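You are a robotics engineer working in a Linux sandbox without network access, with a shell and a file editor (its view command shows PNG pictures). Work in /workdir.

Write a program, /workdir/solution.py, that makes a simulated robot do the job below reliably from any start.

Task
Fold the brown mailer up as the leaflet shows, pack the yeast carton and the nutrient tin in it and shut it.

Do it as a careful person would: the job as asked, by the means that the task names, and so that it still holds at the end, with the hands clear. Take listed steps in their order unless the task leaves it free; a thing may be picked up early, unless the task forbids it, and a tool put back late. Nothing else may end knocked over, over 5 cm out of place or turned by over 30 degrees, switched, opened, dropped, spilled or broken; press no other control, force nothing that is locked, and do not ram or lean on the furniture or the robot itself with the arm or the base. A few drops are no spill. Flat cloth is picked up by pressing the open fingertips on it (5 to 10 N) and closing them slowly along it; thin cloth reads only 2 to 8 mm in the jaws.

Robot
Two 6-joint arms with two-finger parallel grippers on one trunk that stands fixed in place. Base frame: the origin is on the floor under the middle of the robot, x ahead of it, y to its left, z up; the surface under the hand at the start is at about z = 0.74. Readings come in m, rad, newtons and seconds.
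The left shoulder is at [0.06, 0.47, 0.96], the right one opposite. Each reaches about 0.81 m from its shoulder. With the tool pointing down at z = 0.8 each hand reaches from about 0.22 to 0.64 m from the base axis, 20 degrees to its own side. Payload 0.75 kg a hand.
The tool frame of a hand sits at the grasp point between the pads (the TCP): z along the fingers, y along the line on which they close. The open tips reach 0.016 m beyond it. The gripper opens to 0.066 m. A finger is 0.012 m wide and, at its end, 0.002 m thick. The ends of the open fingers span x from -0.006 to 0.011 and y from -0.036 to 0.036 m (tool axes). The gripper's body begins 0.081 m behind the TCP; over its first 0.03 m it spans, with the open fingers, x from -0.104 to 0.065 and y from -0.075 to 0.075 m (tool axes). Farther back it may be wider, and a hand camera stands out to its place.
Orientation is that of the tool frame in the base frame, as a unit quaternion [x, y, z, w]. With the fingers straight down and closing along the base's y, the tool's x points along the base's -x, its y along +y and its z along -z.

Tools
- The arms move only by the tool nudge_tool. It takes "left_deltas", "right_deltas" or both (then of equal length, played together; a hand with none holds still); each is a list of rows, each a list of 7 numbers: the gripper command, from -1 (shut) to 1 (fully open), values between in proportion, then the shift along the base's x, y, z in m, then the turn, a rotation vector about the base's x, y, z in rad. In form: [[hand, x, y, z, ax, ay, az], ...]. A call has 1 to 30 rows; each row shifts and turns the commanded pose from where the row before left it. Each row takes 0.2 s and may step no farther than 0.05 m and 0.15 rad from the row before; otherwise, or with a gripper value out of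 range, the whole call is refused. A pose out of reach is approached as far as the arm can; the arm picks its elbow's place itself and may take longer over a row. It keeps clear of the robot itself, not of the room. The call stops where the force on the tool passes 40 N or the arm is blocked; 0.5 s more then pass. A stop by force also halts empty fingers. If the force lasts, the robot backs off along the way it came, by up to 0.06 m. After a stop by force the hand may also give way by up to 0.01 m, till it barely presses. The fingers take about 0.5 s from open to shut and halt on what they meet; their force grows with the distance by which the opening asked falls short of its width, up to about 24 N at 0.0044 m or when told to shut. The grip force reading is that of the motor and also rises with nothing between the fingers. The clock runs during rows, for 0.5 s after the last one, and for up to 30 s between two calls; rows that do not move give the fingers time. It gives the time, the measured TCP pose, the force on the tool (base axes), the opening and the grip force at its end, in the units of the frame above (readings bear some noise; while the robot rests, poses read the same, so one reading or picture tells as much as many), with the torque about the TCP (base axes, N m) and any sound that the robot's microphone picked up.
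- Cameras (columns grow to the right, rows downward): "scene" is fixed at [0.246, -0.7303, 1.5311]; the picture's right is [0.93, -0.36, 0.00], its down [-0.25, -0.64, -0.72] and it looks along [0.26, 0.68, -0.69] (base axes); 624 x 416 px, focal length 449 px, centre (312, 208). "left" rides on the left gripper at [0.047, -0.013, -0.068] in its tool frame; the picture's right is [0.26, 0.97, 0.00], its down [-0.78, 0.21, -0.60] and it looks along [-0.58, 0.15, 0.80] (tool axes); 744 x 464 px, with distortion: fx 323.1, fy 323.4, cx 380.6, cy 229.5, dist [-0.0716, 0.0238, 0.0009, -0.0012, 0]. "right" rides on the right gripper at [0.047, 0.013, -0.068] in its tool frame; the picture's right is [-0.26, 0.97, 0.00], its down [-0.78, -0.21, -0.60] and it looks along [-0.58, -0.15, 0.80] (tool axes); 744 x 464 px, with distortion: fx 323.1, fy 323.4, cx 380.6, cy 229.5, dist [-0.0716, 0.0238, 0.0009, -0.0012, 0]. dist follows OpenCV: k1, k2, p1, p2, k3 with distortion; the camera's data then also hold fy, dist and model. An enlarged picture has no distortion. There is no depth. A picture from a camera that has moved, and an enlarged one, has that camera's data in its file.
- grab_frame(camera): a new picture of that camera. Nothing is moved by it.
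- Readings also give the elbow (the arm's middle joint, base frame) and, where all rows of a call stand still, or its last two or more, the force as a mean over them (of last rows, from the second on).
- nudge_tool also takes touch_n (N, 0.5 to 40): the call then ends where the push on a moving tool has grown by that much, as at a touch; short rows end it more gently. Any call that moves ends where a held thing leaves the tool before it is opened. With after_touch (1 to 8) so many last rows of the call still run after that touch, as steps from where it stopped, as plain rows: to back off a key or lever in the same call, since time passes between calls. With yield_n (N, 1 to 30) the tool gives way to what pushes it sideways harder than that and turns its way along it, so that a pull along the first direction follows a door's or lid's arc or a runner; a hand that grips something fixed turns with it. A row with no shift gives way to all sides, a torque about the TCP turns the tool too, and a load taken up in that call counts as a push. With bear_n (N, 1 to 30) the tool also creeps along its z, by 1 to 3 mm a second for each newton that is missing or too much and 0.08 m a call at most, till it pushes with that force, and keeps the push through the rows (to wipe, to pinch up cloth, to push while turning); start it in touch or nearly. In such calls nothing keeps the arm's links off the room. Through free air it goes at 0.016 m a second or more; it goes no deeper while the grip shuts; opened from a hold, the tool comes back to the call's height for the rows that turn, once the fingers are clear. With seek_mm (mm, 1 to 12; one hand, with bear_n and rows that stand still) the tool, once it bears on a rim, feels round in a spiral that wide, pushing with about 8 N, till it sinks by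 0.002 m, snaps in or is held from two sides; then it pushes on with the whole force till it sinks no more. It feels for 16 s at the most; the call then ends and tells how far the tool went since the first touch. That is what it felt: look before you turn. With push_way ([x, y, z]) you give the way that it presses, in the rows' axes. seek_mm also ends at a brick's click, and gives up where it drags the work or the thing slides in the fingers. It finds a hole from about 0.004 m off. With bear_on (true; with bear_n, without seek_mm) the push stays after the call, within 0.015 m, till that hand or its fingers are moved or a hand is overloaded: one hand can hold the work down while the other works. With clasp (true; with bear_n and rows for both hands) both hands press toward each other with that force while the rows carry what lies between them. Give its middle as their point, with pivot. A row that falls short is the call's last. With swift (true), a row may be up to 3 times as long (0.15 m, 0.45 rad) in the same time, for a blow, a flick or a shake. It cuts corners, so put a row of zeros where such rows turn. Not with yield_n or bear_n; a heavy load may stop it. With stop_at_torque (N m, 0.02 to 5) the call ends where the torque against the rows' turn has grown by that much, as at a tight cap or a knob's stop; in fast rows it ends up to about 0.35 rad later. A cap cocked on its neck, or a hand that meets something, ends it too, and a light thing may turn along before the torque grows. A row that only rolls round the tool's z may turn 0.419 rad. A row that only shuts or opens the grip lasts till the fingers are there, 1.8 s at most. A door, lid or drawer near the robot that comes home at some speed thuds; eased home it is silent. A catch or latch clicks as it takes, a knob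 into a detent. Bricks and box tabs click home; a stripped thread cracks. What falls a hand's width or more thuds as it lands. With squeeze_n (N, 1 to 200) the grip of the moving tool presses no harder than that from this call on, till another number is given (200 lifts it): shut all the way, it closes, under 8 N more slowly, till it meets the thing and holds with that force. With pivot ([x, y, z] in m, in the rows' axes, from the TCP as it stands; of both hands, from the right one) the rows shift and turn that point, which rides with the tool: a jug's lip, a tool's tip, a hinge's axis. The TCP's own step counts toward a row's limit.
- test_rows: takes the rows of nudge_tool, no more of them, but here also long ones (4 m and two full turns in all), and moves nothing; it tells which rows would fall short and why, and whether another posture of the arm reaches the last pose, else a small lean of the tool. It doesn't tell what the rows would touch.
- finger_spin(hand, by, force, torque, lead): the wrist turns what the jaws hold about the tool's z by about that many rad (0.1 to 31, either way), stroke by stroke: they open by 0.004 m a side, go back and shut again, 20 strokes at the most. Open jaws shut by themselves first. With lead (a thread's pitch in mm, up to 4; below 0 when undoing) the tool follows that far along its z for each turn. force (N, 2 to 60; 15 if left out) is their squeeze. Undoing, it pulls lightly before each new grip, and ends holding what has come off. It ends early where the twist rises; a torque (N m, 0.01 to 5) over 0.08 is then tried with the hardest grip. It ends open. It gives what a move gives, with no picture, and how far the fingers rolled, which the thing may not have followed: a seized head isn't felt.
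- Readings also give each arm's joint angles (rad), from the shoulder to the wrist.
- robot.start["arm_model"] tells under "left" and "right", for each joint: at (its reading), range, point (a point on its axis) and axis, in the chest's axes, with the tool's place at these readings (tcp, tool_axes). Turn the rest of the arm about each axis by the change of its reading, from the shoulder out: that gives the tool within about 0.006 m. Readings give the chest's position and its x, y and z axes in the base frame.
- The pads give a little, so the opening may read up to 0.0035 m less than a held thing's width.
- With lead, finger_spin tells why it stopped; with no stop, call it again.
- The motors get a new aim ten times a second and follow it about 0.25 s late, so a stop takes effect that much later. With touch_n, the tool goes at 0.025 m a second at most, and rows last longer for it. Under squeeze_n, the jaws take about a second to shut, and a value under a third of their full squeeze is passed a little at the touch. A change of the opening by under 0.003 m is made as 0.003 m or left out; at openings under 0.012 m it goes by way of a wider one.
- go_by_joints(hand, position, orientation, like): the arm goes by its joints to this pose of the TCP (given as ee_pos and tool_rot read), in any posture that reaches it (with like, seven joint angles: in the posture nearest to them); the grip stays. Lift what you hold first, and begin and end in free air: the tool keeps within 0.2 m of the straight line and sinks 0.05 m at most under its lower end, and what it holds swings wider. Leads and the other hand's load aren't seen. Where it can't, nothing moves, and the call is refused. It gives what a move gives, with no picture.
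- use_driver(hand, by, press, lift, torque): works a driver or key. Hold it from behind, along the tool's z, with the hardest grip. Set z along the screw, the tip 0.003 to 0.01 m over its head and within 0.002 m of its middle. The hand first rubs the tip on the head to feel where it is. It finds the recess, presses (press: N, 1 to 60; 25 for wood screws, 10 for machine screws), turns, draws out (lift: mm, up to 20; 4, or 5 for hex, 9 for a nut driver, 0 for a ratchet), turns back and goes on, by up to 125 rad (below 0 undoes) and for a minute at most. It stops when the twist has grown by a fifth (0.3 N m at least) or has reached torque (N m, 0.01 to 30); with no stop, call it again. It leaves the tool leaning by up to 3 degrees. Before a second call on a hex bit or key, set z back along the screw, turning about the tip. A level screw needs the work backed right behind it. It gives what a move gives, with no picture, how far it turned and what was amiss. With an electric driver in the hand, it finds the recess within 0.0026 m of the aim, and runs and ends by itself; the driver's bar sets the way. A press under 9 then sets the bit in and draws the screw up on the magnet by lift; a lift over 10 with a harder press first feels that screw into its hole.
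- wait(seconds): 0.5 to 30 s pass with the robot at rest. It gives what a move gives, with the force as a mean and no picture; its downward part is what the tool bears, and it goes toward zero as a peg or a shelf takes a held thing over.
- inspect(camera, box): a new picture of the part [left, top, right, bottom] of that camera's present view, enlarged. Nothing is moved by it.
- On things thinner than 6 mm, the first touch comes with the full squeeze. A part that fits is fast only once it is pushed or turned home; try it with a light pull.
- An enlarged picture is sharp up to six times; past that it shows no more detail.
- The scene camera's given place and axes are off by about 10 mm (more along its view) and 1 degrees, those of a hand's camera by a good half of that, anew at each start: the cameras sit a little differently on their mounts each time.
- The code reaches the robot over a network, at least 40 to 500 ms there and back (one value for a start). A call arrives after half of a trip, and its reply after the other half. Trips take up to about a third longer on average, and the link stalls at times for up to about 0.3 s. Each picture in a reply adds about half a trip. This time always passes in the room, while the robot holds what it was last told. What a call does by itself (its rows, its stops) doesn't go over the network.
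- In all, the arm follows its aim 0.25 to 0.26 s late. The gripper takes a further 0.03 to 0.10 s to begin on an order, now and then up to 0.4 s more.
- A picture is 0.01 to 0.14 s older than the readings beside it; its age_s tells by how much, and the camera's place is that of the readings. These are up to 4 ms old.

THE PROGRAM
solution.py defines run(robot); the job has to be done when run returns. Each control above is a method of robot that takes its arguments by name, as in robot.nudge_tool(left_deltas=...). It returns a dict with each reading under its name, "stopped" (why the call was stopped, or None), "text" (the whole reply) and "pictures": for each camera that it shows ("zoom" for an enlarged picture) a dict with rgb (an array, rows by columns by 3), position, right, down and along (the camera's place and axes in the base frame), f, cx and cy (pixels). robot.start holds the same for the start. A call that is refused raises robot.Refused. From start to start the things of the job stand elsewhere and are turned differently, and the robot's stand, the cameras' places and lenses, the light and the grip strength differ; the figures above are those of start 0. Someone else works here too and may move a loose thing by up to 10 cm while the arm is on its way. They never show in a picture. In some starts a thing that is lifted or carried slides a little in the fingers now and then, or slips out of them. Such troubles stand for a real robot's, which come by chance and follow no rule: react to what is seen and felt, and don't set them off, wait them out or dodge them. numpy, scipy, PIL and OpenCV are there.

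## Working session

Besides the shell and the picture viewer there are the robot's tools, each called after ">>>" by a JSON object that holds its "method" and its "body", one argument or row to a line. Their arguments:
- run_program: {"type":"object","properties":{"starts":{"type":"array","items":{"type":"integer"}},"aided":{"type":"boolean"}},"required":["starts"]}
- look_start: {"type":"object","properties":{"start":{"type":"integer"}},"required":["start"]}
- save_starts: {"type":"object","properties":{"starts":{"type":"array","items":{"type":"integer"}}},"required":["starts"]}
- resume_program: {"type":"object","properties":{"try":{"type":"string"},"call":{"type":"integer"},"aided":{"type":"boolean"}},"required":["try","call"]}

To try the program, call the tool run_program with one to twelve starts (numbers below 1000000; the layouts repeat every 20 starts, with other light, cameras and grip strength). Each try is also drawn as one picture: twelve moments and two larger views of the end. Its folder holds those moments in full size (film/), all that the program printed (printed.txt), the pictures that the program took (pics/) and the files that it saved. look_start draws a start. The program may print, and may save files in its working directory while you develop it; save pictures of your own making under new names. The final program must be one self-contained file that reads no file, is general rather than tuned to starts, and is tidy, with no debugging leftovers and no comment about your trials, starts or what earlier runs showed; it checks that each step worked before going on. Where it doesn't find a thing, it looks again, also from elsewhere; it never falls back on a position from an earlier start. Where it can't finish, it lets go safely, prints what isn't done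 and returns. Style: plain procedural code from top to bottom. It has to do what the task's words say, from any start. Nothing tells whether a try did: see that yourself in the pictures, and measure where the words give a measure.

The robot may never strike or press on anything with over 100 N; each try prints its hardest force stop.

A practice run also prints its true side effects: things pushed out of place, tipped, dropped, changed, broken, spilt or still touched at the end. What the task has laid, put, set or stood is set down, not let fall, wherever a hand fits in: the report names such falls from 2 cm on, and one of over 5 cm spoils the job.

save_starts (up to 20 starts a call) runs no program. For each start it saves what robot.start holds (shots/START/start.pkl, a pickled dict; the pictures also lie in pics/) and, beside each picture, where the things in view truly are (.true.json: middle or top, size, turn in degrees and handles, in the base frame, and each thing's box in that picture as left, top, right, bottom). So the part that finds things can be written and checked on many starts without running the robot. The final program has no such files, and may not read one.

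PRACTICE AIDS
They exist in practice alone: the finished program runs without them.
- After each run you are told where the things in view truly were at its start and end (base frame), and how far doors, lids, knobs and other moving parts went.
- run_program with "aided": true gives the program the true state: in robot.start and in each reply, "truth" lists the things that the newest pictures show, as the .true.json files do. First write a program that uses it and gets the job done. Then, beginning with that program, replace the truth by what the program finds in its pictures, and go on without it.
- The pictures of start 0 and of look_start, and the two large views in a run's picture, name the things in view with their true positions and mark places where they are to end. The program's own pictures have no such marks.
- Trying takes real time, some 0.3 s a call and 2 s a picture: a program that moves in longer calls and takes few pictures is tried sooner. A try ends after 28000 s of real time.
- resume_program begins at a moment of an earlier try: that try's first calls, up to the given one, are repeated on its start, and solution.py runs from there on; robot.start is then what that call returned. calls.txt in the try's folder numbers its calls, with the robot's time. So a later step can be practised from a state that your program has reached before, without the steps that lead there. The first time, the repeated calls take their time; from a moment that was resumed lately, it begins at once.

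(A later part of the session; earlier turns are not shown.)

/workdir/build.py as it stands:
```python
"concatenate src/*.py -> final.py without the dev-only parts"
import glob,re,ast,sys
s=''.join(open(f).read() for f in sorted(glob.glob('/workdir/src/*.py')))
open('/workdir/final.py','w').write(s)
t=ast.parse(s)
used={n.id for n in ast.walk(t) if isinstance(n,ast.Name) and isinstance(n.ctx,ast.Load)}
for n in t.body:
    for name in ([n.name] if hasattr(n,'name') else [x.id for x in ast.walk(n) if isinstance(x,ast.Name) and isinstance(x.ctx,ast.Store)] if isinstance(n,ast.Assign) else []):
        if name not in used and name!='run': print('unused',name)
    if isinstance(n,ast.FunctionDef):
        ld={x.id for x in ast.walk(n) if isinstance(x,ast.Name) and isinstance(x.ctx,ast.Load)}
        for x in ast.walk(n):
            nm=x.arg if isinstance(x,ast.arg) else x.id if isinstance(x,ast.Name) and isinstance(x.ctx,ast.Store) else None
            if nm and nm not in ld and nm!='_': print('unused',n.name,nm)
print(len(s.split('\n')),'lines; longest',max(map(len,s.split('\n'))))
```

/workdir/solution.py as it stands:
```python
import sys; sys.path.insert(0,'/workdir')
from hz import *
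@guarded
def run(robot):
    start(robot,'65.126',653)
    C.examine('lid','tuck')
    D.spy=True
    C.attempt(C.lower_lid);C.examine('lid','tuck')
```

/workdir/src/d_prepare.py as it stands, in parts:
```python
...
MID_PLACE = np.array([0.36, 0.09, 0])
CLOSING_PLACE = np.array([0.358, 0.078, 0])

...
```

```bash
cd /workdir && cat t30.py; (timeout 550 python3 t34.py 1 30 | tail -30)
```

```text
"Monte Carlo of reach for unseen layouts"
import sys,pickle,types,numpy as np,traceback,collections
M=types.ModuleType('m');exec(compile(open('final.py').read(),'final.py','exec'),M.__dict__);S=M.S
np.set_printoptions(precision=3,suppress=True,linewidth=170)
rng=np.random.default_rng(int(sys.argv[1]));N=int(sys.argv[2]);what=sys.argv[3]
start=pickle.load(open('shots/0/start.pkl','rb'))
bad=[]
def follow(routes,rest=0,**k):
    S.busy=next(iter(routes))
    for h,pts in routes.items():
        arm=S.arm[h]
        for p,q in zip(pts,M.joint_path(arm,pts)):
            m=np.minimum(q-arm.limits[:,0],arm.limits[:,1]-q)
            where=[f.name for f in traceback.extract_stack() if f.filename=='final.py' and f.name not in('move','arrive','follow')][-2:] if m.min()<0 or q[2]<0.2 or abs(q[4])<0.08 or p['p'][0]<0.3 else ''
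            if m.min()<0: bad.append(('lim%d'%m.argmin(),*where))
            if q[2]<0.2: bad.append(('stretch',*where))
            if abs(q[4])<0.08: bad.append(('wrist',*where))
            body=np.vstack(M.hand_hulls(p['gap'])[:3])@p['R'].T+p['p']
            if ((body[:,0]<0.172)&(body[:,2]<0.85)).any(): bad.append(('keepout',*where))
            arm.q,arm.goal=q,p
M.follow=follow
for n in 'settle glance check_unmoved'.split(): setattr(M,n,lambda *a,**k:0)
M.examine=lambda *a:M.look_from_both({h:M.overlooking(h) for h in M.HANDS})
M.look=lambda c:None;M.good_in=lambda v,n:S.goods[n].copy();M.patches_in=lambda v,n:[]
M.attempt=lambda f,*a:f(*a)
tot=collections.Counter()
for i in range(N):
    S.reply=dict(start);S.fold=dict.fromkeys(M.NAMES[1:],0.0);S.place=M.NEAR_PLACE
    for h in M.HANDS:
        M.set_up_arm(h);a=S.arm[h];a.goal=M.overlooking(h);a.q=M.posture(a,a.goal['p'],a.goal['R']);S.reply[h+'_finger_gap']=0.05
        a.offset=rng.normal(size=6)*[.02,.004,.005,.055,.03,.035]
    S.goods={'yeast carton':rng.uniform((.27,.18,-3.14),(.59,.46,3.14)),'nutrient tin':rng.uniform((.2,-.43,0),(.52,-.15,0))}
    g0={k:v.copy() for k,v in S.goods.items()};bad.clear()
    try:
        if what=='slide':
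            S.place=g0=rng.uniform((.255,-.11,-.8),(.38,.13,.8));M.bring(M.NEAR_PLACE)
        else:
            n=[k for k in M.GOODS if what in k][0];g0=g0[n]
            M.clear_away(n);M.examine();S.place=M.MID_PLACE;M.find_good(n);M.put_in_tray(n)
    except M.Unfinished as e: bad.append((str(e),*[f.name for f in traceback.extract_tb(e.__traceback__) if f.name not in('move','arrive','follow','inverse','joint_path')][-2:]))
    if bad:
        tot['any']+=1;tot.update(set(bad))
        if tot['any']<14: print(g0,*set(bad))
print(what,N,tot)
square_wing right [367. 100.  -1.] ('work', 'return follow({hand: points, OTHER[hand]: braces},') [ 1.17  0.85  0.93 -0.47  1.23  1.39]
square_wing right right stretch neg 0/30 min 0.01 med 0.44
square_wing right right a pose lies out of t neg 1/30 min -1.00 med -1.00
```

```bash
cd /workdir && sed -i 's/CLOSING_PLACE = np.array(\[0.358, 0.078, 0\])/CLOSING_PLACE = np.array([0.356, 0.074, 0])/' src/d_prepare.py && python3 build.py && sed -i 's/S.place=M.MID_PLACE;M.find_good/S.place=M.CLOSING_PLACE+rng.uniform(-1,1,3)*[.01,.018,.05];M.find_good/' t30.py && nproc && ( (END=1 timeout 500 python3 t34.py 2 150 | tail -10) & (timeout 500 python3 t30.py 1 60 slide | tail) & (timeout 500 python3 t30.py 1 60 carton | tail -8) & (timeout 500 python3 t30.py 1 60 tin | tail -8) & wait)
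```

```text
1692 lines; longest 120
2
slide 60 Counter()
tin 60 Counter()
[ 0.566  0.181 -2.121] ("a pose lies out of the arm's reach", 'move_aside', 'take')
carton 60 Counter({'any': 1, ("a pose lies out of the arm's reach", 'move_aside', 'take'): 1})
```

```bash
cd /workdir && cp final.py solution.py && cp final.py final_067.py && python3 -c "import solution" && cat src/b_model.py src/c_vision.py | head -420
```

```text
# ---------------------------------------------------------------- the mailer's shape

BOARD = 0.0029


def arc(u, v, radius, start, end, count):
    return [(u + radius * cos(a), v + radius * sin(a)) for a in np.linspace(start, end, count)]


def die_cut():
    """Each panel's parent, a point of its crease, the way it extends and its outline (given in mm)."""
    def mirrored(half, by):
        return half + [(u * by[0], v * by[1]) for u, v in half[::-1]]

    panels = {"base": (None, (0, 0), (1, 0), mirrored([(-61.5, 93.3), (61.5, 93.3)], (1, -1)))}
    for name, parent, u, half in (
            ("front", "base", -61.5, [(-61.5, 90), (-121.7, 90)] + arc(-121.7, 0, 10.6, 90, 15, 4)),
            ("back", "base", 61.5, [(61.5, 90), (121.7, 90), (121.7, 83.6), (122.8, 83.6)]),
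            ("lid", "back", 122.8, [(122.8, 82), (242.4, 82)]),
            ("tuck", "lid", 242.4, [(242.4, 76.9)] + arc(274.5, 56, 20.9, 90, 0, 5))):
        panels[name] = (parent, (u, 0), (np.sign(u), 0), mirrored(half, (1, -1)))
    ear = [(64.4, 90), (64.4, 142.4), (68, 146.4), (103.9, 146.4), (117.6, 121.6), (119.5, 90)]
    wing = [(124.2, 82), (130, 98.9), (143.7, 113.3), (158.2, 123.8), (174.9, 133.1), (216.3, 133.1), (234.2, 82)]
    inner = [(58.4, 161.1), (55.5, 218.7), (43.8, 218.7), (42.2, 221.8), (22.2, 221.8), (20.6, 218.7)]
    for hand, s in SIDE.items():
        for name, parent, outline in (
                ("front ear", "front", [(-u, v) for u, v in ear]),
                ("back ear", "back", ear),
                ("wing", "lid", wing),
                ("outer", "base", mirrored([(61.5, 93.3), (62.6, 99), (62.6, 154.1)], (-1, 1))),
                ("top", hand + " outer", mirrored([(58.4, 154.1), (58.4, 161.1)], (-1, 1))),
                ("inner", hand + " top", mirrored(inner, (-1, 1)))):
            panels[hand + " " + name] = (parent, (0, s * outline[0][1]), (0, s), [(u, s * v) for u, v in outline])
    return {name: SimpleNamespace(parent=parent, crease=np.r_[at, 0] / 1000, way=np.r_[way, 0.0],
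                                  outline=np.array(outline) / 1000)
            for name, (parent, at, way, outline) in panels.items()}


PANELS = die_cut()
NAMES = list(PANELS)
SLOTS = [np.array([(19.3, 83.8), (45.1, 83.8), (45.1, 88.6), (19.3, 88.6)]) * (a, b) / 1000
         for a in (1, -1) for b in (1, -1)]
SHAPES = list(enumerate(panel.outline for panel in PANELS.values()))


def chart_cell(points):
    return np.clip(np.round((points[..., :2] + (0.13, 0.23)) * 4000), 0, (1759, 1839)).astype(np.int32)


def draw_chart():
    """The flat blank as a raster of panel numbers."""
    chart = np.full((1840, 1760), -1, np.int16)
    for number, outline in SHAPES + [(-1, slot) for slot in SLOTS]:
        cv2.fillPoly(chart, [chart_cell(outline)], number)
    return chart


CHART = draw_chart()


def panel_at(points):
    cell = chart_cell(points)
    return CHART[cell[..., 1], cell[..., 0]]


def sample_edges():
    """Points along the cut edges and the backs of the creases, with their panel, direction and outward normal."""
    rows = []
    for number, outline in SHAPES + [(0, slot) for slot in SLOTS]:
        parent = PANELS[NAMES[number]].parent
        for a, b in zip(outline, np.roll(outline, -1, 0)):
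            length = np.linalg.norm(b - a)
            count, along = round(length / 0.003), (b - a) / length
            for point in a + np.outer((np.arange(count) + 0.5) / max(count, 1), b - a):
                for out in (along[::-1] * (1, -1), along[::-1] * (-1, 1)):
                    beyond = panel_at(point + 0.0007 * out)
                    if beyond < 0:
                        rows.append(np.r_[point, 0, along, 0, out, 0, number, 1])
                    elif NAMES[beyond] == parent:
                        rows.append(np.r_[point, -0.001, along, 0, out, -1, number, 0])
    rows = np.array(rows)
    return SimpleNamespace(at=rows[:, :3], along=rows[:, 3:6], out=rows[:, 6:9],
                           panel=rows[:, 9].astype(int), cut=rows[:, 10] > 0)


EDGES = sample_edges()


def box_axes(place=None):
    return turn(UP * (S.place if place is None else place)[2])


def spot(u, v, z=0.0):
    """A point of the mailer's frame in the robot's."""
    return np.r_[S.place[:2], TABLE] + box_axes() @ (u, v, z)


def panel_poses(place, fold):
    """For each panel, the rotation and shift that take it from the flat blank to where it is."""
    poses = {"base": (box_axes(place), np.r_[place[:2], TABLE + BOARD / 2])}
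    for name in NAMES[1:]:
        panel = PANELS[name]
        R, t = poses[panel.parent]
        bend = turn(np.radians(fold[name]) * np.array([panel.way[1], -panel.way[0], 0]))
        poses[name] = (R @ bend, t + R @ (panel.crease - bend @ panel.crease))
    return np.array([R for R, _ in poses.values()]), np.array([t for _, t in poses.values()])


def placed(poses, panel, points):
    return np.einsum("nij,nj->ni", poses[0][panel], points) + poses[1][panel]


def cast(origin, rays, poses):
    """The first panel that each ray meets, or -1."""
    first, nearest = np.full(len(rays), -1), np.full(len(rays), 9.0)
    for (number, outline), R, t in zip(SHAPES, *poses):
        o, (u, v, w) = (origin - t) @ R, R.T @ rays.T
        far = (np.sign(o[2]) * BOARD / 2 - o[2]) / (w + 1e-12)
        u, v, low, high = o[0] + u * far, o[1] + v * far, outline.min(0), outline.max(0)
        hit = np.flatnonzero((u > low[0]) & (u < high[0]) & (v > low[1]) & (v < high[1]) & (far > 0) & (far < nearest))
        hit = hit[panel_at(np.c_[u[hit], v[hit]]) == number]
        first[hit], nearest[hit] = number, far[hit]
    return first


# ---------------------------------------------------------------- seeing

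def box_corners(x, y, z):
    return np.array([(a, b, c) for a in x for b in y for c in z], float)


def hand_hulls(gap):
    """Convex pieces of a hand, measured from the middle between its fingertips: two fingers, then the body."""
    fingers = [np.vstack([box_corners((-wide, wide), (s * gap / 2, s * (gap / 2 + thick)), (z,))
                          for z, wide, thick in ((0, 0.006, 0.003), (-0.066, 0.03, 0.028), (-0.097, 0.035, 0.045))])
               for s in (1, -1)]
    return fingers + [box_corners((-0.104, 0.065), (-0.075, 0.075), (-0.097, -0.16)),
                      box_corners((-0.05, 0.05), (-0.05, 0.05), (-0.16, -0.25))]


def pixels(view, points):
    x, y, z = np.moveaxis((points - view.origin) @ view.axes, -1, 0)
    x, y = x / np.maximum(z, 1e-3), y / np.maximum(z, 1e-3)
    r = np.minimum(x * x + y * y, 2.5)
    k1, k2, p1, p2, _ = view.dist
    gain = 1 + k1 * r + k2 * r * r
    bent = np.stack([x * gain + 2 * p1 * x * y + p2 * (r + 2 * x * x),
                     y * gain + 2 * p2 * x * y + p1 * (r + 2 * y * y)], -1)
    return np.where(z[..., None] > 0.01, bent * view.K.diagonal()[:2] + view.K[:2, 2], -999)


def rays_through(view, points):
    flat = cv2.undistortPointsIter(points.reshape(-1, 1, 2).astype(float), view.K, view.dist, None, None, (3, 12, 1e-6))
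    return np.c_[flat[:, 0], np.ones(len(flat))] @ view.axes.T


def pick(image, points, outside=0):
    points = np.atleast_2d(points.T).T.astype(np.float32)
    grid = points if points.ndim == 3 else points[:, None]
    values = cv2.remap(image, grid[..., 0], grid[..., 1], cv2.INTER_LINEAR, borderValue=outside)
    return values if points.ndim == 3 else values[:, 0]


def camera_pose(view, offset, mount):
    p, R, _ = forward(S.arm[view.camera], view.q + offset)
    return p + R @ (view.seat + mount[:3]), R @ turn(mount[3:]) @ view.seat_axes


def make_view(camera, picture):
    """A picture with its camera's best known pose, a measure of brownness and a mask of the hands."""
    rgb = np.float32(picture["rgb"])
    r, g, b = np.moveaxis(cv2.blur(rgb, (3, 3)), -1, 0)
    tint = (r - b) / (r + b + 20)
    grey = S.neutral.setdefault(camera, np.percentile(tint, 25))
    card = (tint > grey + 0.12) & (g > 0.5 * r) & (g < 1.08 * r) & (g - b > 0.3 * (r - g))
    glare = (r > 245) & ~card
    view = SimpleNamespace(
        camera=camera, rgb=picture["rgb"], origin=np.array(picture["position"]),
        axes=Rotation.from_matrix(np.c_[picture["right"], picture["down"], picture["along"]]).as_matrix(),
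        K=np.array([[picture["f"], 0, picture["cx"]], [0, picture.get("fy", picture["f"]), picture["cy"]], [0, 0, 1]]),
        dist=np.array(picture.get("dist", np.zeros(5))),
        brown=np.minimum(rgb[..., 0], 20 + 5 * np.clip(rgb[..., 0] - rgb[..., 2], 0, None)),
        card=card.astype(np.uint8), hidden=np.zeros(card.shape, np.uint8))
    if camera in HANDS:
        p, R = read_pose(camera)
        view.q, view.seat, view.seat_axes = motors(camera), (view.origin - p) @ R, R.T @ view.axes
        view.origin, view.axes = camera_pose(view, S.arm[camera].offset, S.arm[camera].mount)
    for hand in HANDS:
        p, R = true_pose(hand)
        for hull in hand_hulls(S.reply[hand + "_finger_gap"])[:2 if hand == camera else 4]:
            cloud = np.vstack([hull[:, None] * share + hull * (1 - share) for share in (0.25, 0.5)]).reshape(-1, 3)
            corners = pixels(view, cloud @ R.T + p)
            corners = corners[corners[:, 0] != -999]
            if len(corners):
                outline = cv2.convexHull(np.clip(corners, -4000, 4000).astype(np.int32))
                cv2.fillConvexPoly(view.hidden, outline, 1)
                cv2.polylines(view.hidden, [outline], True, 1, 14)
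    rows, columns = (2 + 5 * index for index in np.nonzero((view.hidden | glare)[2::5, 2::5] == 0))
    view.rays = rays_through(view, np.c_[columns, rows])
    view.on_card, view.shade = card[rows, columns], np.log(r[rows, columns] + 10)
    return view


def look(camera):
    return make_view(camera, S.robot.grab_frame(camera=camera)["pictures"][camera])


def outline_in(view, poses):
    """The edge samples that show against the room: their panel, place on it, pixel, direction and outward normal."""
    R, at = poses[0][EDGES.panel], placed(poses, EDGES.panel, EDGES.at)
    along, out = (np.einsum("nij,nj->ni", R, part) for part in (EDGES.along, EDGES.out))
    sight = (view.origin - at) / np.linalg.norm(view.origin - at, axis=1)[:, None]
    facing = np.sum(sight * R[:, :, 2], 1)
    face = EDGES.at + np.outer(np.sign(facing) * EDGES.cut, UP * BOARD / 2)
    lit = EDGES.cut & (out[:, 2] > 0.4) & (np.sum(sight * out, 1) > 0)  # a cut that faces up is as bright as the card
    corner = np.where(lit[:, None], face * (1, 1, -1), face)
    at = placed(poses, EDGES.panel, corner)
    p = pixels(view, at)
    tangent = pixels(view, at + 1e-4 * along) - p
    tangent /= np.linalg.norm(tangent, axis=1)[:, None] + 1e-12
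    normal = tangent[:, ::-1] * (1, -1)
    normal *= np.sign(np.sum(normal * (pixels(view, at + 1e-4 * out) - p), 1))[:, None]
    inside = cast(view.origin, placed(poses, EDGES.panel, face - 0.0025 * EDGES.out) - view.origin, poses)
    free = pick(view.hidden, p, outside=1) == 0
    free &= np.where(EDGES.cut, (inside == EDGES.panel) & (np.abs(facing) > 0.1), inside >= 0)
    for beyond in (1.5, 4):
        free &= cast(view.origin, rays_through(view, p + beyond * normal), poses) < 0
    return EDGES.panel[free], corner[free], p[free], tangent[free], normal[free]


def match_edges(view, poses, reach):
    """Find the card's rim in the picture, within reach pixels of where it should show."""
    panel, corner, p, tangent, normal = outline_in(view, poses)
    if not len(panel):
        return SimpleNamespace(panel=panel, corner=corner, at=p, normal=normal, sought=panel)
    steps = np.arange(-reach - 2, reach + 2.1, 0.5)
    line = p[:, None] + normal[:, None] * steps[:, None]
    profile = sum(pick(view.brown, line + tangent[:, None] * aside) for aside in (-1.5, 0, 1.5)) / 3
    drop = (profile[:, :-4] - profile[:, 4:]) * (pick(view.hidden, line[:, 2:-2], outside=1) == 0)
    best = np.clip(np.argmax(drop * (1 - 0.3 * (steps[2:-2] / reach) ** 2), 1), 1, drop.shape[1] - 2)
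    a, b, c = (drop[np.arange(len(best)), best + k] for k in (-1, 0, 1))
    shift = steps[best + 2] - 0.35 + 0.5 * np.clip(0.5 * (a - c) / np.minimum(a - 2 * b + c, -1e-6), -1, 1)
    found = b > 12
    at = p + normal * shift[:, None]
    return SimpleNamespace(panel=panel[found], corner=corner[found], at=at[found], normal=normal[found], sought=panel)


def fit_mailer(views, place, fold, loose, slack, reaches):
    """Fit the mailer's place and the loose folds to the views. loose gives each fold's doubt in degrees, slack
    that of the place and of the cameras' positions and axes. The views keep their fitted poses."""
    names = list(loose)
    doubt = np.r_[slack[0], slack[0], 6 * slack[0], [loose[name] for name in names],
                  np.tile(np.repeat(slack[1:], 3), len(views))]
    given = [(view.origin, view.axes) for view in views]

    def apply(x):
        for view, (origin, axes), change in zip(views, given, x[3 + len(names):].reshape(-1, 6)):
            view.origin, view.axes = origin + change[:3], turn(change[3:]) @ axes
        return place + x[:3], {**fold, **{name: fold[name] + change for name, change in zip(names, x[3:])}}

    def misses(x):
        poses = panel_poses(*apply(x * doubt))
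        return np.concatenate([np.sum((pixels(view, placed(poses, m.panel, m.corner)) - m.at) * m.normal, 1)
                               for view, m in zip(views, matches)])

    x = np.zeros(len(doubt))
    for reach in reaches:
        poses = panel_poses(*apply(x * doubt))
        matches = [match_edges(view, poses, reach) for view in views]
        miss = misses(x)
        J = np.array([(misses(x + 1e-3 * unit) - miss) / 1e-3 for unit in np.eye(len(x))]).T
        step = np.zeros(len(x))
        for width in (0.7, 0.5, 0.3, 0.2):
            weight = 0.25 / (1 + ((miss + J @ step) / (reach * width)) ** 2) ** 2
            step = -np.linalg.solve(J.T @ (J * weight[:, None]) + np.eye(len(x)), J.T @ (weight * miss) + x)
        x = x + step
    near = np.abs(misses(x)) < 1.5
    place, fold = apply(x * doubt)
    sought = sum(len(m.sought) for m in matches)
    return SimpleNamespace(place=place, fold=fold, count=near.sum(), share=near.sum() / max(1, sought))


def misfit(views, place, fold, shaded=False):
    """How badly the mailer, so placed and folded, explains the views: it should cover what is brown
    and, if shaded, show each panel in one shade."""
    poses, total = panel_poses(place, fold), 0.0
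    for view in views:
        panel = cast(view.origin, view.rays, poses)
        total += np.sum((panel >= 0) != view.on_card)
        for number in range(len(NAMES) * shaded):
            shade = view.shade[(panel == number) & view.on_card]
            total += np.minimum(4 * np.abs(shade - shade.mean()), 0.8).sum() if len(shade) else 0
    return total


def search_place(views, place, fold):
    best = misfit(views, place, fold)
    for step in (0.03, 0.015, 0.007, 0.003):
        while True:
            near = [place + way * step * (1, 1, 6) for way in np.vstack([np.eye(3), -np.eye(3)])]
            scores = [misfit(views, other, fold) for other in near]
            if min(scores) > best - 4:
                break
            place, best = near[np.argmin(scores)], min(scores)
    return place


def search_folds(views, place, fold, names):
    """Try each named fold through its range; it leaves what is expected only for a clearly better fit."""
    expected = fold
    for changes in (np.arange(-120, 121, 8), np.arange(-12, 13, 3)):
        for name in names:
            angles = np.unique(np.clip(fold[name] + changes, 0, 104))
            scores = [misfit(views, place, {**fold, name: angle}, "ear" in name) + 0.15 * abs(angle - expected[name])
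                      for angle in angles]
            fold = {**fold, name: angles[np.argmin(scores)]}
    return {name: expected[name] if "ear" in name and abs(angle - expected[name]) < 27 else angle
            for name, angle in fold.items()}


def find_blank(views):
    """Search the table for the flat blank's shape."""
    cell = 0.004
    x, y = np.meshgrid(np.arange(-0.2, 0.9, cell), np.arange(-0.7, 0.7, cell), indexing="ij")
    votes = np.zeros(x.shape, np.float32)
    for view in views:
        p = pixels(view, np.stack([x, y, np.full(x.shape, TABLE)], -1))
        trust = 1 if view.camera in HANDS else 0.3
        votes += trust * np.where(pick(view.card, p), 1, -0.5) * (pick(view.hidden, p, outside=1) == 0)
    around = np.stack(np.meshgrid(*[np.arange(-80, 81) * cell] * 2, 0, indexing="ij"), -1)[:, :, 0]
    best = (-np.inf, None)
    for yaw in np.radians(np.arange(-90, 91, 3)):
        shape = (panel_at(around @ turn(UP * yaw)) >= 0).astype(np.float32)
        score = cv2.matchTemplate(votes, 1.5 * shape - 0.5 * cv2.dilate(shape, np.ones((11, 11))), cv2.TM_CCORR)
        i, j = np.unravel_index(score.argmax(), score.shape)
        if score[i, j] > best[0]:
            best = (score[i, j], np.array([x[i + 80, 0], y[0, j + 80], yaw]))
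    return best[1]


def sight_blank(views, expected):
    """Fit each view on its own to the flat blank. Returns those that fit, each with the blank's place as it sees it."""
    seen = []
    for view in views:
        for search in (False, True):
            fitted, place = copy(view), search_place([view], expected, S.fold) if search else expected
            fit = fit_mailer([fitted], place, S.fold, {}, (1e-6, 0.02, 0.1), (40, 30, 30, 20, 20, 12, 8, 5, 3, 3))
            if fit.count > 120 and fit.share > 0.75:
                seen.append((fitted, place))
                break
    return seen


def fit_arms(views):
    """From views of the flat blank, find each arm's joint offsets, each camera's seat and the blank's place."""
    doubt = np.r_[np.tile(np.r_[0.012, 0.008, 0.008, 0.03, 0.015, 0.02, [0.004] * 3, [0.008] * 3], 2), 0.02, 0.02, 0.05]

    def unpack(x):
        y = x * doubt
        return dict(zip(HANDS, y[:24].reshape(2, 2, 6))), S.place + y[24:]

    def misses(x):
        errors, shared = unpack(x)
        parts = [0.4 * x]
        for view, place in seen:
            origin, axes = camera_pose(view, *errors[view.camera])
            moved = box_axes(shared - place)
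            swing = turn_between(moved @ view.axes, axes)
            shift = origin - np.r_[shared[:2], 0] - moved @ (view.origin - np.r_[place[:2], 0])
            parts += [1000 * (shift + np.cross(swing, 0.13 * axes[:, 2])), 100 * swing]
        return np.concatenate(parts)

    errors, shared = {hand: (arm.offset, arm.mount) for hand, arm in S.arm.items()}, S.place
    for _ in range(3):  # each round brings more of the views within the fit's reach
        for view in views:
            view.origin, view.axes = camera_pose(view, *errors[view.camera])
        seen = sight_blank(views, shared)
        fit = least_squares(misses, np.zeros(27), loss="soft_l1")
        errors, shared = unpack(fit.x)
    fewest = min(sum(view.camera == hand for view, _ in seen) for hand in HANDS)
    if fewest < 4 or np.percentile(np.abs(fit.fun), 90) > 1.3:
        return False
    for hand, arm in S.arm.items():
        arm.offset, arm.mount = errors[hand]
        arm.goal = dict(arm.goal, **dict(zip("pR", forward(arm, arm.q + arm.offset))))
    S.place = shared
    return True
```

>>> {"method": "run_program", "body": {
  "starts": [141,142,143,144,145,146,147,148,149,150]
}}

```text
start 141: the program ran to its end; ended at 1306 s after 660 calls; force stops 0; side effects: none; picture: runs/067_start141/film.png
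truly, at the start (base frame, m): brown mailer middle [0.279, -0.092, 0.741], turned -114.0 degrees; yeast carton middle [0.313, 0.242, 0.749], turned 77.0 degrees; brown mailer inside top [0.283, -0.094, 0.743], turned -114.0 degrees; nutrient tin middle [0.228, -0.406, 0.749], turned 31.0 degrees; mailer leaflet middle [0.579, -0.51, 0.873], turned -83.0 degrees; brown mailer left outer wall middle [0.331, 0.021, 0.741], turned to 0.0 degrees (shut 90.0, open 0.0); brown mailer left front ear middle [0.245, 0.052, 0.741], turned to -0.0 degrees (shut 90.0, open 0.0); brown mailer left wall top middle [0.345, 0.052, 0.741], turned to 0.0 degrees (shut 90.0, open 0.0); brown mailer right lid wing middle [0.403, -0.263, 0.741], turned to 0.0 degrees (shut 90.0, open 0.0); brown mailer left inner wall middle [0.359, 0.082, 0.741], turned to 0.0 degrees (shut 90.0, open 0.0); brown mailer front wall middle [0.196, -0.054, 0.741], turned to 0.0 degrees (shut 90.0, open 0.0); brown mailer left back ear middle [0.411, -0.023, 0.741], turned to 0.0 degrees (shut 90.0, open 0.0); brown mailer right back ear middle [0.313, -0.236, 0.741], turned to 0.0 degrees (shut 90.0, open 0.0); brown mailer back wall middle [0.363, -0.13, 0.741], turned to -0.0 degrees (shut 90.0, open 0.0); brown mailer tuck flap middle [0.524, -0.203, 0.741], turned to -0.0 degrees (shut 90.0, open 0.0); brown mailer lid middle [0.445, -0.168, 0.741], turned to -0.0 degrees (shut 90.0, open 0.0)
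truly, at the end (base frame, m): brown mailer right wall top middle [0.355, -0.014, 0.802], turned to 94.2 degrees (shut 90.0, open 0.0); brown mailer left wall top middle [0.348, 0.166, 0.802], turned to 92.8 degrees (shut 90.0, open 0.0); brown mailer right outer wall middle [0.355, -0.018, 0.772], turned to 89.6 degrees (shut 90.0, open 0.0); brown mailer right lid wing middle [0.355, -0.006, 0.778], turned to 89.4 degrees (shut 90.0, open 0.0); brown mailer left outer wall middle [0.348, 0.169, 0.772], turned to 89.6 degrees (shut 90.0, open 0.0); brown mailer left lid wing middle [0.348, 0.158, 0.778], turned to 90.1 degrees (shut 90.0, open 0.0); brown mailer right inner wall middle [0.355, -0.011, 0.772], turned to 85.1 degrees (shut 90.0, open 0.0); brown mailer left inner wall middle [0.348, 0.162, 0.772], turned to 86.5 degrees (shut 90.0, open 0.0); brown mailer lid middle [0.352, 0.076, 0.8], turned to 90.8 degrees (shut 90.0, open 0.0); brown mailer front wall middle [0.29, 0.073, 0.772], turned to 89.1 degrees (shut 90.0, open 0.0); brown mailer tuck flap middle [0.293, 0.073, 0.771], turned to 88.8 degrees (shut 90.0, open 0.0); brown mailer back wall middle [0.413, 0.078, 0.772], turned to 91.3 degrees (shut 90.0, open 0.0)
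truly, parts that move: brown mailer left outer wall turns from 90 (shut) to 0 (open) degrees: 0 at the start, -0.2 to 90.5 on the way, 89.6 at the end; brown mailer left front ear turns from 90 (shut) to 0 (open) degrees: -0 at the start, -26.3 to 149.4 on the way, 89.5 at the end; brown mailer left wall top turns from 90 (shut) to 0 (open) degrees: 0 at the start, 0 to 98.7 on the way, 92.8 at the end; brown mailer right lid wing turns from 90 (shut) to 0 (open) degrees: 0 at the start, 0 to 155.9 on the way, 89.4 at the end; brown mailer left inner wall turns from 90 (shut) to 0 (open) degrees: 0 at the start, 0 to 109.8 on the way, 86.5 at the end; brown mailer front wall turns from 90 (shut) to 0 (open) degrees: 0 at the start, 0 to 147.6 on the way, 89.1 at the end; brown mailer left back ear turns from 90 (shut) to 0 (open) degrees: 0 at the start, -0.8 to 143.6 on the way, 89.6 at the end; brown mailer right back ear turns from 90 (shut) to 0 (open) degrees: 0 at the start, -5.8 to 143 on the way, 89.6 at the end
The mailer is folded, packed and shut.

start 142: the program ran to its end; ended at 1328 s after 636 calls; force stops 0; side effects: none; picture: runs/067_start142/film.png
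truly, at the start (base frame, m): brown mailer middle [0.333, -0.048, 0.741], turned -52.0 degrees; yeast carton middle [0.574, 0.275, 0.749], turned -111.0 degrees; brown mailer inside top [0.336, -0.046, 0.743], turned -52.0 degrees; nutrient tin middle [0.332, -0.323, 0.749], turned 21.0 degrees; brown mailer left back ear middle [0.333, 0.1, 0.741], turned to 0.0 degrees (shut 90.0, open 0.0); brown mailer left lid wing middle [0.414, 0.147, 0.741], turned to 0.0 degrees (shut 90.0, open 0.0); brown mailer left outer wall middle [0.257, 0.05, 0.741], turned to 0.0 degrees (shut 90.0, open 0.0); brown mailer left wall top middle [0.236, 0.077, 0.741], turned to 0.0 degrees (shut 90.0, open 0.0); brown mailer back wall middle [0.406, 0.008, 0.741], turned to -0.0 degrees (shut 90.0, open 0.0); brown mailer left inner wall middle [0.216, 0.103, 0.741], turned to 0.0 degrees (shut 90.0, open 0.0); brown mailer lid middle [0.477, 0.063, 0.741], turned to -0.0 degrees (shut 90.0, open 0.0); brown mailer right front ear middle [0.333, -0.196, 0.741], turned to -0.0 degrees (shut 90.0, open 0.0); brown mailer front wall middle [0.26, -0.104, 0.741], turned to 0.0 degrees (shut 90.0, open 0.0); brown mailer right outer wall middle [0.409, -0.146, 0.741], turned to 0.0 degrees (shut 90.0, open 0.0); brown mailer left front ear middle [0.189, -0.01, 0.741], turned to -0.0 degrees (shut 90.0, open 0.0); brown mailer right wall top middle [0.429, -0.173, 0.741], turned to 0.0 degrees (shut 90.0, open 0.0)
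truly, at the end (base frame, m): brown mailer left wall top middle [0.339, 0.158, 0.802], turned to 92.8 degrees (shut 90.0, open 0.0); brown mailer right wall top middle [0.352, -0.022, 0.802], turned to 93.4 degrees (shut 90.0, open 0.0); brown mailer left outer wall middle [0.339, 0.161, 0.772], turned to 89.6 degrees (shut 90.0, open 0.0); brown mailer left lid wing middle [0.34, 0.149, 0.778], turned to 92.6 degrees (shut 90.0, open 0.0); brown mailer right outer wall middle [0.352, -0.025, 0.772], turned to 89.6 degrees (shut 90.0, open 0.0); brown mailer right lid wing middle [0.351, -0.013, 0.778], turned to 91.6 degrees (shut 90.0, open 0.0); brown mailer left inner wall middle [0.34, 0.154, 0.772], turned to 86.5 degrees (shut 90.0, open 0.0); brown mailer right inner wall middle [0.352, -0.018, 0.772], turned to 85.9 degrees (shut 90.0, open 0.0); brown mailer lid middle [0.346, 0.068, 0.8], turned to 91.0 degrees (shut 90.0, open 0.0); brown mailer front wall middle [0.284, 0.063, 0.772], turned to 89.1 degrees (shut 90.0, open 0.0); brown mailer tuck flap middle [0.287, 0.064, 0.771], turned to 88.6 degrees (shut 90.0, open 0.0); brown mailer back wall middle [0.406, 0.072, 0.772], turned to 91.2 degrees (shut 90.0, open 0.0); mailer leaflet middle [0.627, -0.412, 0.873], turned -83.0 degrees
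truly, parts that move: brown mailer left back ear turns from 90 (shut) to 0 (open) degrees: 0 at the start, -0.9 to 147.3 on the way, 89.6 at the end; brown mailer left lid wing turns from 90 (shut) to 0 (open) degrees: 0 at the start, 0 to 161.3 on the way, 92.6 at the end; brown mailer left outer wall turns from 90 (shut) to 0 (open) degrees: 0 at the start, -0.1 to 90.5 on the way, 89.6 at the end; brown mailer left wall top turns from 90 (shut) to 0 (open) degrees: 0 at the start, 0 to 98.8 on the way, 92.8 at the end; brown mailer back wall turns from 90 (shut) to 0 (open) degrees: -0 at the start, -0 to 91.2 on the way, 91.2 at the end; brown mailer left inner wall turns from 90 (shut) to 0 (open) degrees: 0 at the start, 0 to 109.6 on the way, 86.5 at the end; brown mailer lid turns from 90 (shut) to 0 (open) degrees: -0 at the start, -4.8 to 91 on the way, 91 at the end; brown mailer right front ear turns from 90 (shut) to 0 (open) degrees: -0 at the start, -27.1 to 146 on the way, 89.5 at the end
The mailer is folded, packed and shut.

start 143: the program ran to its end; ended at 1379 s after 677 calls; force stops 0; side effects: none; picture: runs/067_start143/film.png
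truly, at the start (base frame, m): brown mailer middle [0.274, 0.115, 0.741], turned -101.0 degrees; yeast carton middle [0.348, 0.427, 0.749], turned 105.0 degrees; nutrient tin middle [0.296, -0.227, 0.749], turned -146.0 degrees; brown mailer right back ear middle [0.341, -0.018, 0.741], turned to 0.0 degrees (shut 90.0, open 0.0); brown mailer right lid wing middle [0.434, -0.023, 0.741], turned to 0.0 degrees (shut 90.0, open 0.0); brown mailer right outer wall middle [0.251, -0.007, 0.741], turned to 0.0 degrees (shut 90.0, open 0.0); brown mailer right wall top middle [0.244, -0.04, 0.741], turned to 0.0 degrees (shut 90.0, open 0.0); brown mailer right inner wall middle [0.238, -0.073, 0.741], turned to 0.0 degrees (shut 90.0, open 0.0); brown mailer back wall middle [0.365, 0.097, 0.741], turned to -0.0 degrees (shut 90.0, open 0.0); brown mailer lid middle [0.453, 0.08, 0.741], turned to -0.0 degrees (shut 90.0, open 0.0); brown mailer left inner wall middle [0.31, 0.303, 0.741], turned to 0.0 degrees (shut 90.0, open 0.0); brown mailer left wall top middle [0.304, 0.27, 0.741], turned to 0.0 degrees (shut 90.0, open 0.0); brown mailer tuck flap middle [0.538, 0.064, 0.741], turned to -0.0 degrees (shut 90.0, open 0.0); brown mailer left back ear middle [0.385, 0.213, 0.741], turned to 0.0 degrees (shut 90.0, open 0.0); brown mailer left outer wall middle [0.298, 0.237, 0.741], turned to 0.0 degrees (shut 90.0, open 0.0); brown mailer front wall middle [0.184, 0.132, 0.741], turned to 0.0 degrees (shut 90.0, open 0.0)
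truly, at the end (base frame, m): brown mailer left wall top middle [0.353, 0.162, 0.802], turned to 93.7 degrees (shut 90.0, open 0.0); brown mailer right wall top middle [0.344, -0.018, 0.802], turned to 93.4 degrees (shut 90.0, open 0.0); brown mailer left outer wall middle [0.353, 0.165, 0.772], turned to 89.6 degrees (shut 90.0, open 0.0); brown mailer right outer wall middle [0.344, -0.022, 0.772], turned to 89.6 degrees (shut 90.0, open 0.0); brown mailer left lid wing middle [0.353, 0.154, 0.778], turned to 89.0 degrees (shut 90.0, open 0.0); brown mailer right lid wing middle [0.345, -0.009, 0.778], turned to 92.0 degrees (shut 90.0, open 0.0); brown mailer left inner wall middle [0.353, 0.158, 0.772], turned to 85.6 degrees (shut 90.0, open 0.0); brown mailer right inner wall middle [0.344, -0.014, 0.772], turned to 85.9 degrees (shut 90.0, open 0.0); brown mailer lid middle [0.349, 0.072, 0.8], turned to 91.0 degrees (shut 90.0, open 0.0); brown mailer front wall middle [0.287, 0.075, 0.772], turned to 89.2 degrees (shut 90.0, open 0.0); brown mailer tuck flap middle [0.29, 0.075, 0.771], turned to 88.6 degrees (shut 90.0, open 0.0); brown mailer back wall middle [0.409, 0.069, 0.772], turned to 91.2 degrees (shut 90.0, open 0.0); mailer leaflet middle [0.62, -0.286, 0.873], turned -79.0 degrees
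truly, parts that move: brown mailer right back ear turns from 90 (shut) to 0 (open) degrees: 0 at the start, -5.9 to 144.6 on the way, 89.6 at the end; brown mailer right lid wing turns from 90 (shut) to 0 (open) degrees: 0 at the start, 0 to 160.4 on the way, 92 at the end; brown mailer right outer wall turns from 90 (shut) to 0 (open) degrees: 0 at the start, -0.4 to 90.5 on the way, 89.6 at the end; brown mailer right wall top turns from 90 (shut) to 0 (open) degrees: 0 at the start, -0.2 to 99.1 on the way, 93.4 at the end; brown mailer right inner wall turns from 90 (shut) to 0 (open) degrees: 0 at the start, -0.3 to 109.7 on the way, 85.9 at the end; brown mailer back wall turns from 90 (shut) to 0 (open) degrees: -0 at the start, -0 to 91.2 on the way, 91.2 at the end; brown mailer lid turns from 90 (shut) to 0 (open) degrees: -0 at the start, -5.7 to 91 on the way, 91 at the end; brown mailer left inner wall turns from 90 (shut) to 0 (open) degrees: 0 at the start, -0.6 to 109.7 on the way, 85.6 at the end
The mailer is folded, packed and shut.

start 144: the program ran to its end; ended at 1628 s after 677 calls; force stops 0; side effects: none; picture: runs/067_start144/film.png
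truly, at the start (base frame, m): brown mailer middle [0.342, 0.004, 0.741], turned -65.0 degrees; yeast carton middle [0.375, 0.361, 0.749], turned -29.0 degrees; brown mailer inside top [0.346, 0.005, 0.743], turned -65.0 degrees; nutrient tin middle [0.36, -0.313, 0.749], turned 98.0 degrees; brown mailer right inner wall middle [0.422, -0.17, 0.741], turned to 0.0 degrees (shut 90.0, open 0.0); brown mailer right wall top middle [0.408, -0.14, 0.741], turned to 0.0 degrees (shut 90.0, open 0.0); brown mailer left back ear middle [0.375, 0.148, 0.741], turned to 0.0 degrees (shut 90.0, open 0.0); brown mailer right outer wall middle [0.394, -0.109, 0.741], turned to 0.0 degrees (shut 90.0, open 0.0); brown mailer left inner wall middle [0.262, 0.178, 0.741], turned to 0.0 degrees (shut 90.0, open 0.0); brown mailer left wall top middle [0.276, 0.147, 0.741], turned to 0.0 degrees (shut 90.0, open 0.0); brown mailer left lid wing middle [0.465, 0.175, 0.741], turned to 0.0 degrees (shut 90.0, open 0.0); brown mailer left outer wall middle [0.29, 0.117, 0.741], turned to 0.0 degrees (shut 90.0, open 0.0); brown mailer right back ear middle [0.473, -0.065, 0.741], turned to 0.0 degrees (shut 90.0, open 0.0); mailer leaflet middle [0.617, -0.342, 0.873], turned -98.0 degrees; brown mailer back wall middle [0.426, 0.042, 0.741], turned to -0.0 degrees (shut 90.0, open 0.0); brown mailer lid middle [0.508, 0.08, 0.741], turned to -0.0 degrees (shut 90.0, open 0.0)
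truly, at the end (base frame, m): brown mailer left wall top middle [0.353, 0.162, 0.802], turned to 92.8 degrees (shut 90.0, open 0.0); brown mailer right wall top middle [0.356, -0.018, 0.802], turned to 92.9 degrees (shut 90.0, open 0.0); brown mailer right outer wall middle [0.356, -0.021, 0.772], turned to 89.6 degrees (shut 90.0, open 0.0); brown mailer left outer wall middle [0.353, 0.166, 0.772], turned to 89.6 degrees (shut 90.0, open 0.0); brown mailer right lid wing middle [0.356, -0.01, 0.778], turned to 89.9 degrees (shut 90.0, open 0.0); brown mailer left lid wing middle [0.353, 0.154, 0.778], turned to 90.7 degrees (shut 90.0, open 0.0); brown mailer right inner wall middle [0.356, -0.014, 0.772], turned to 86.5 degrees (shut 90.0, open 0.0); brown mailer left inner wall middle [0.353, 0.159, 0.772], turned to 86.5 degrees (shut 90.0, open 0.0); brown mailer lid middle [0.355, 0.072, 0.8], turned to 91.0 degrees (shut 90.0, open 0.0); brown mailer front wall middle [0.293, 0.071, 0.772], turned to 89.1 degrees (shut 90.0, open 0.0); brown mailer tuck flap middle [0.296, 0.071, 0.771], turned to 88.6 degrees (shut 90.0, open 0.0); brown mailer back wall middle [0.415, 0.073, 0.772], turned to 91.3 degrees (shut 90.0, open 0.0); mailer leaflet middle [0.617, -0.342, 0.873], turned -98.0 degrees
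truly, parts that move: brown mailer right inner wall turns from 90 (shut) to 0 (open) degrees: 0 at the start, 0 to 110.5 on the way, 86.5 at the end; brown mailer right wall top turns from 90 (shut) to 0 (open) degrees: 0 at the start, -0.2 to 98.4 on the way, 92.9 at the end; brown mailer left back ear turns from 90 (shut) to 0 (open) degrees: 0 at the start, -0.8 to 144.9 on the way, 89.6 at the end; brown mailer right outer wall turns from 90 (shut) to 0 (open) degrees: 0 at the start, -0.3 to 90.5 on the way, 89.6 at the end; brown mailer left inner wall turns from 90 (shut) to 0 (open) degrees: 0 at the start, 0 to 109.8 on the way, 86.5 at the end; brown mailer left wall top turns from 90 (shut) to 0 (open) degrees: 0 at the start, 0 to 99 on the way, 92.8 at the end; brown mailer left lid wing turns from 90 (shut) to 0 (open) degrees: 0 at the start, 0 to 157.2 on the way, 90.7 at the end; brown mailer left outer wall turns from 90 (shut) to 0 (open) degrees: 0 at the start, 0 to 90.4 on the way, 89.6 at the end
Drawing back, as the side fell back flat.
The mailer is folded, packed and shut.

start 145: the program ran to its end; ended at 1493 s after 626 calls; force stops 0; side effects: none; picture: runs/067_start145/film.png
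truly, at the start (base frame, m): brown mailer middle [0.332, 0.095, 0.741], turned -88.0 degrees; yeast carton middle [0.532, 0.331, 0.749], turned -99.0 degrees; brown mailer inside top [0.336, 0.095, 0.743], turned -88.0 degrees; nutrient tin middle [0.427, -0.234, 0.749], turned 111.0 degrees; brown mailer left back ear middle [0.42, 0.214, 0.741], turned to 0.0 degrees (shut 90.0, open 0.0); brown mailer left wall top middle [0.328, 0.253, 0.741], turned to 0.0 degrees (shut 90.0, open 0.0); brown mailer left outer wall middle [0.329, 0.219, 0.741], turned to 0.0 degrees (shut 90.0, open 0.0); brown mailer left lid wing middle [0.513, 0.204, 0.741], turned to 0.0 degrees (shut 90.0, open 0.0); brown mailer left inner wall middle [0.327, 0.286, 0.741], turned to 0.0 degrees (shut 90.0, open 0.0); brown mailer right inner wall middle [0.338, -0.096, 0.741], turned to 0.0 degrees (shut 90.0, open 0.0); brown mailer right wall top middle [0.337, -0.063, 0.741], turned to 0.0 degrees (shut 90.0, open 0.0); brown mailer right outer wall middle [0.336, -0.029, 0.741], turned to 0.0 degrees (shut 90.0, open 0.0); brown mailer back wall middle [0.425, 0.097, 0.741], turned to -0.0 degrees (shut 90.0, open 0.0); brown mailer right front ear middle [0.245, -0.025, 0.741], turned to -0.0 degrees (shut 90.0, open 0.0); brown mailer right back ear middle [0.426, -0.02, 0.741], turned to 0.0 degrees (shut 90.0, open 0.0); brown mailer lid middle [0.515, 0.1, 0.741], turned to -0.0 degrees (shut 90.0, open 0.0)
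truly, at the end (base frame, m): brown mailer left wall top middle [0.345, 0.161, 0.802], turned to 93.5 degrees (shut 90.0, open 0.0); brown mailer right wall top middle [0.342, -0.019, 0.802], turned to 94.1 degrees (shut 90.0, open 0.0); brown mailer left outer wall middle [0.346, 0.164, 0.772], turned to 89.6 degrees (shut 90.0, open 0.0); brown mailer left lid wing middle [0.346, 0.152, 0.778], turned to 92.6 degrees (shut 90.0, open 0.0); brown mailer right outer wall middle [0.342, -0.023, 0.772], turned to 89.6 degrees (shut 90.0, open 0.0); brown mailer right lid wing middle [0.343, -0.011, 0.778], turned to 91.5 degrees (shut 90.0, open 0.0); brown mailer left inner wall middle [0.345, 0.157, 0.772], turned to 85.8 degrees (shut 90.0, open 0.0); brown mailer right inner wall middle [0.342, -0.016, 0.772], turned to 85.3 degrees (shut 90.0, open 0.0); brown mailer lid middle [0.344, 0.071, 0.8], turned to 91.1 degrees (shut 90.0, open 0.0); brown mailer front wall middle [0.282, 0.072, 0.772], turned to 89.2 degrees (shut 90.0, open 0.0); brown mailer tuck flap middle [0.285, 0.072, 0.771], turned to 88.4 degrees (shut 90.0, open 0.0); brown mailer back wall middle [0.405, 0.07, 0.772], turned to 91.1 degrees (shut 90.0, open 0.0); mailer leaflet middle [0.649, -0.277, 0.873], turned -102.0 degrees
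truly, parts that move: brown mailer left back ear turns from 90 (shut) to 0 (open) degrees: 0 at the start, -0.7 to 145.1 on the way, 89.6 at the end; brown mailer left wall top turns from 90 (shut) to 0 (open) degrees: 0 at the start, 0 to 98.8 on the way, 93.5 at the end; brown mailer left outer wall turns from 90 (shut) to 0 (open) degrees: 0 at the start, -0.1 to 90.5 on the way, 89.6 at the end; brown mailer left lid wing turns from 90 (shut) to 0 (open) degrees: 0 at the start, 0 to 160.6 on the way, 92.6 at the end; brown mailer left inner wall turns from 90 (shut) to 0 (open) degrees: 0 at the start, 0 to 109.4 on the way, 85.8 at the end; brown mailer right inner wall turns from 90 (shut) to 0 (open) degrees: 0 at the start, -0.4 to 102.3 on the way, 85.3 at the end; brown mailer right wall top turns from 90 (shut) to 0 (open) degrees: 0 at the start, -0.3 to 99.2 on the way, 94.1 at the end; brown mailer right outer wall turns from 90 (shut) to 0 (open) degrees: 0 at the start, -0.5 to 90.5 on the way, 89.6 at the end
The mailer is folded, packed and shut.

start 146: the program ran to its end; ended at 1501 s after 630 calls; force stops 0; side effects: none; picture: runs/067_start146/film.png
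truly, at the start (base frame, m): brown mailer middle [0.327, -0.086, 0.741], turned -90.0 degrees; yeast carton middle [0.403, 0.198, 0.749], turned 10.0 degrees; brown mailer inside top [0.331, -0.086, 0.743], turned -90.0 degrees; nutrient tin middle [0.498, -0.334, 0.749], turned -38.0 degrees; brown mailer right inner wall middle [0.328, -0.277, 0.741], turned to 0.0 degrees (shut 90.0, open 0.0); brown mailer right wall top middle [0.327, -0.244, 0.741], turned to 0.0 degrees (shut 90.0, open 0.0); brown mailer left outer wall middle [0.326, 0.038, 0.741], turned to 0.0 degrees (shut 90.0, open 0.0); brown mailer left front ear middle [0.235, 0.031, 0.741], turned to -0.0 degrees (shut 90.0, open 0.0); brown mailer right outer wall middle [0.327, -0.21, 0.741], turned to 0.0 degrees (shut 90.0, open 0.0); brown mailer left wall top middle [0.326, 0.072, 0.741], turned to 0.0 degrees (shut 90.0, open 0.0); brown mailer left inner wall middle [0.326, 0.105, 0.741], turned to 0.0 degrees (shut 90.0, open 0.0); brown mailer right back ear middle [0.418, -0.203, 0.741], turned to 0.0 degrees (shut 90.0, open 0.0); brown mailer right front ear middle [0.236, -0.204, 0.741], turned to -0.0 degrees (shut 90.0, open 0.0); brown mailer front wall middle [0.235, -0.087, 0.741], turned to 0.0 degrees (shut 90.0, open 0.0); brown mailer left back ear middle [0.417, 0.032, 0.741], turned to 0.0 degrees (shut 90.0, open 0.0); brown mailer right lid wing middle [0.511, -0.19, 0.741], turned to 0.0 degrees (shut 90.0, open 0.0)
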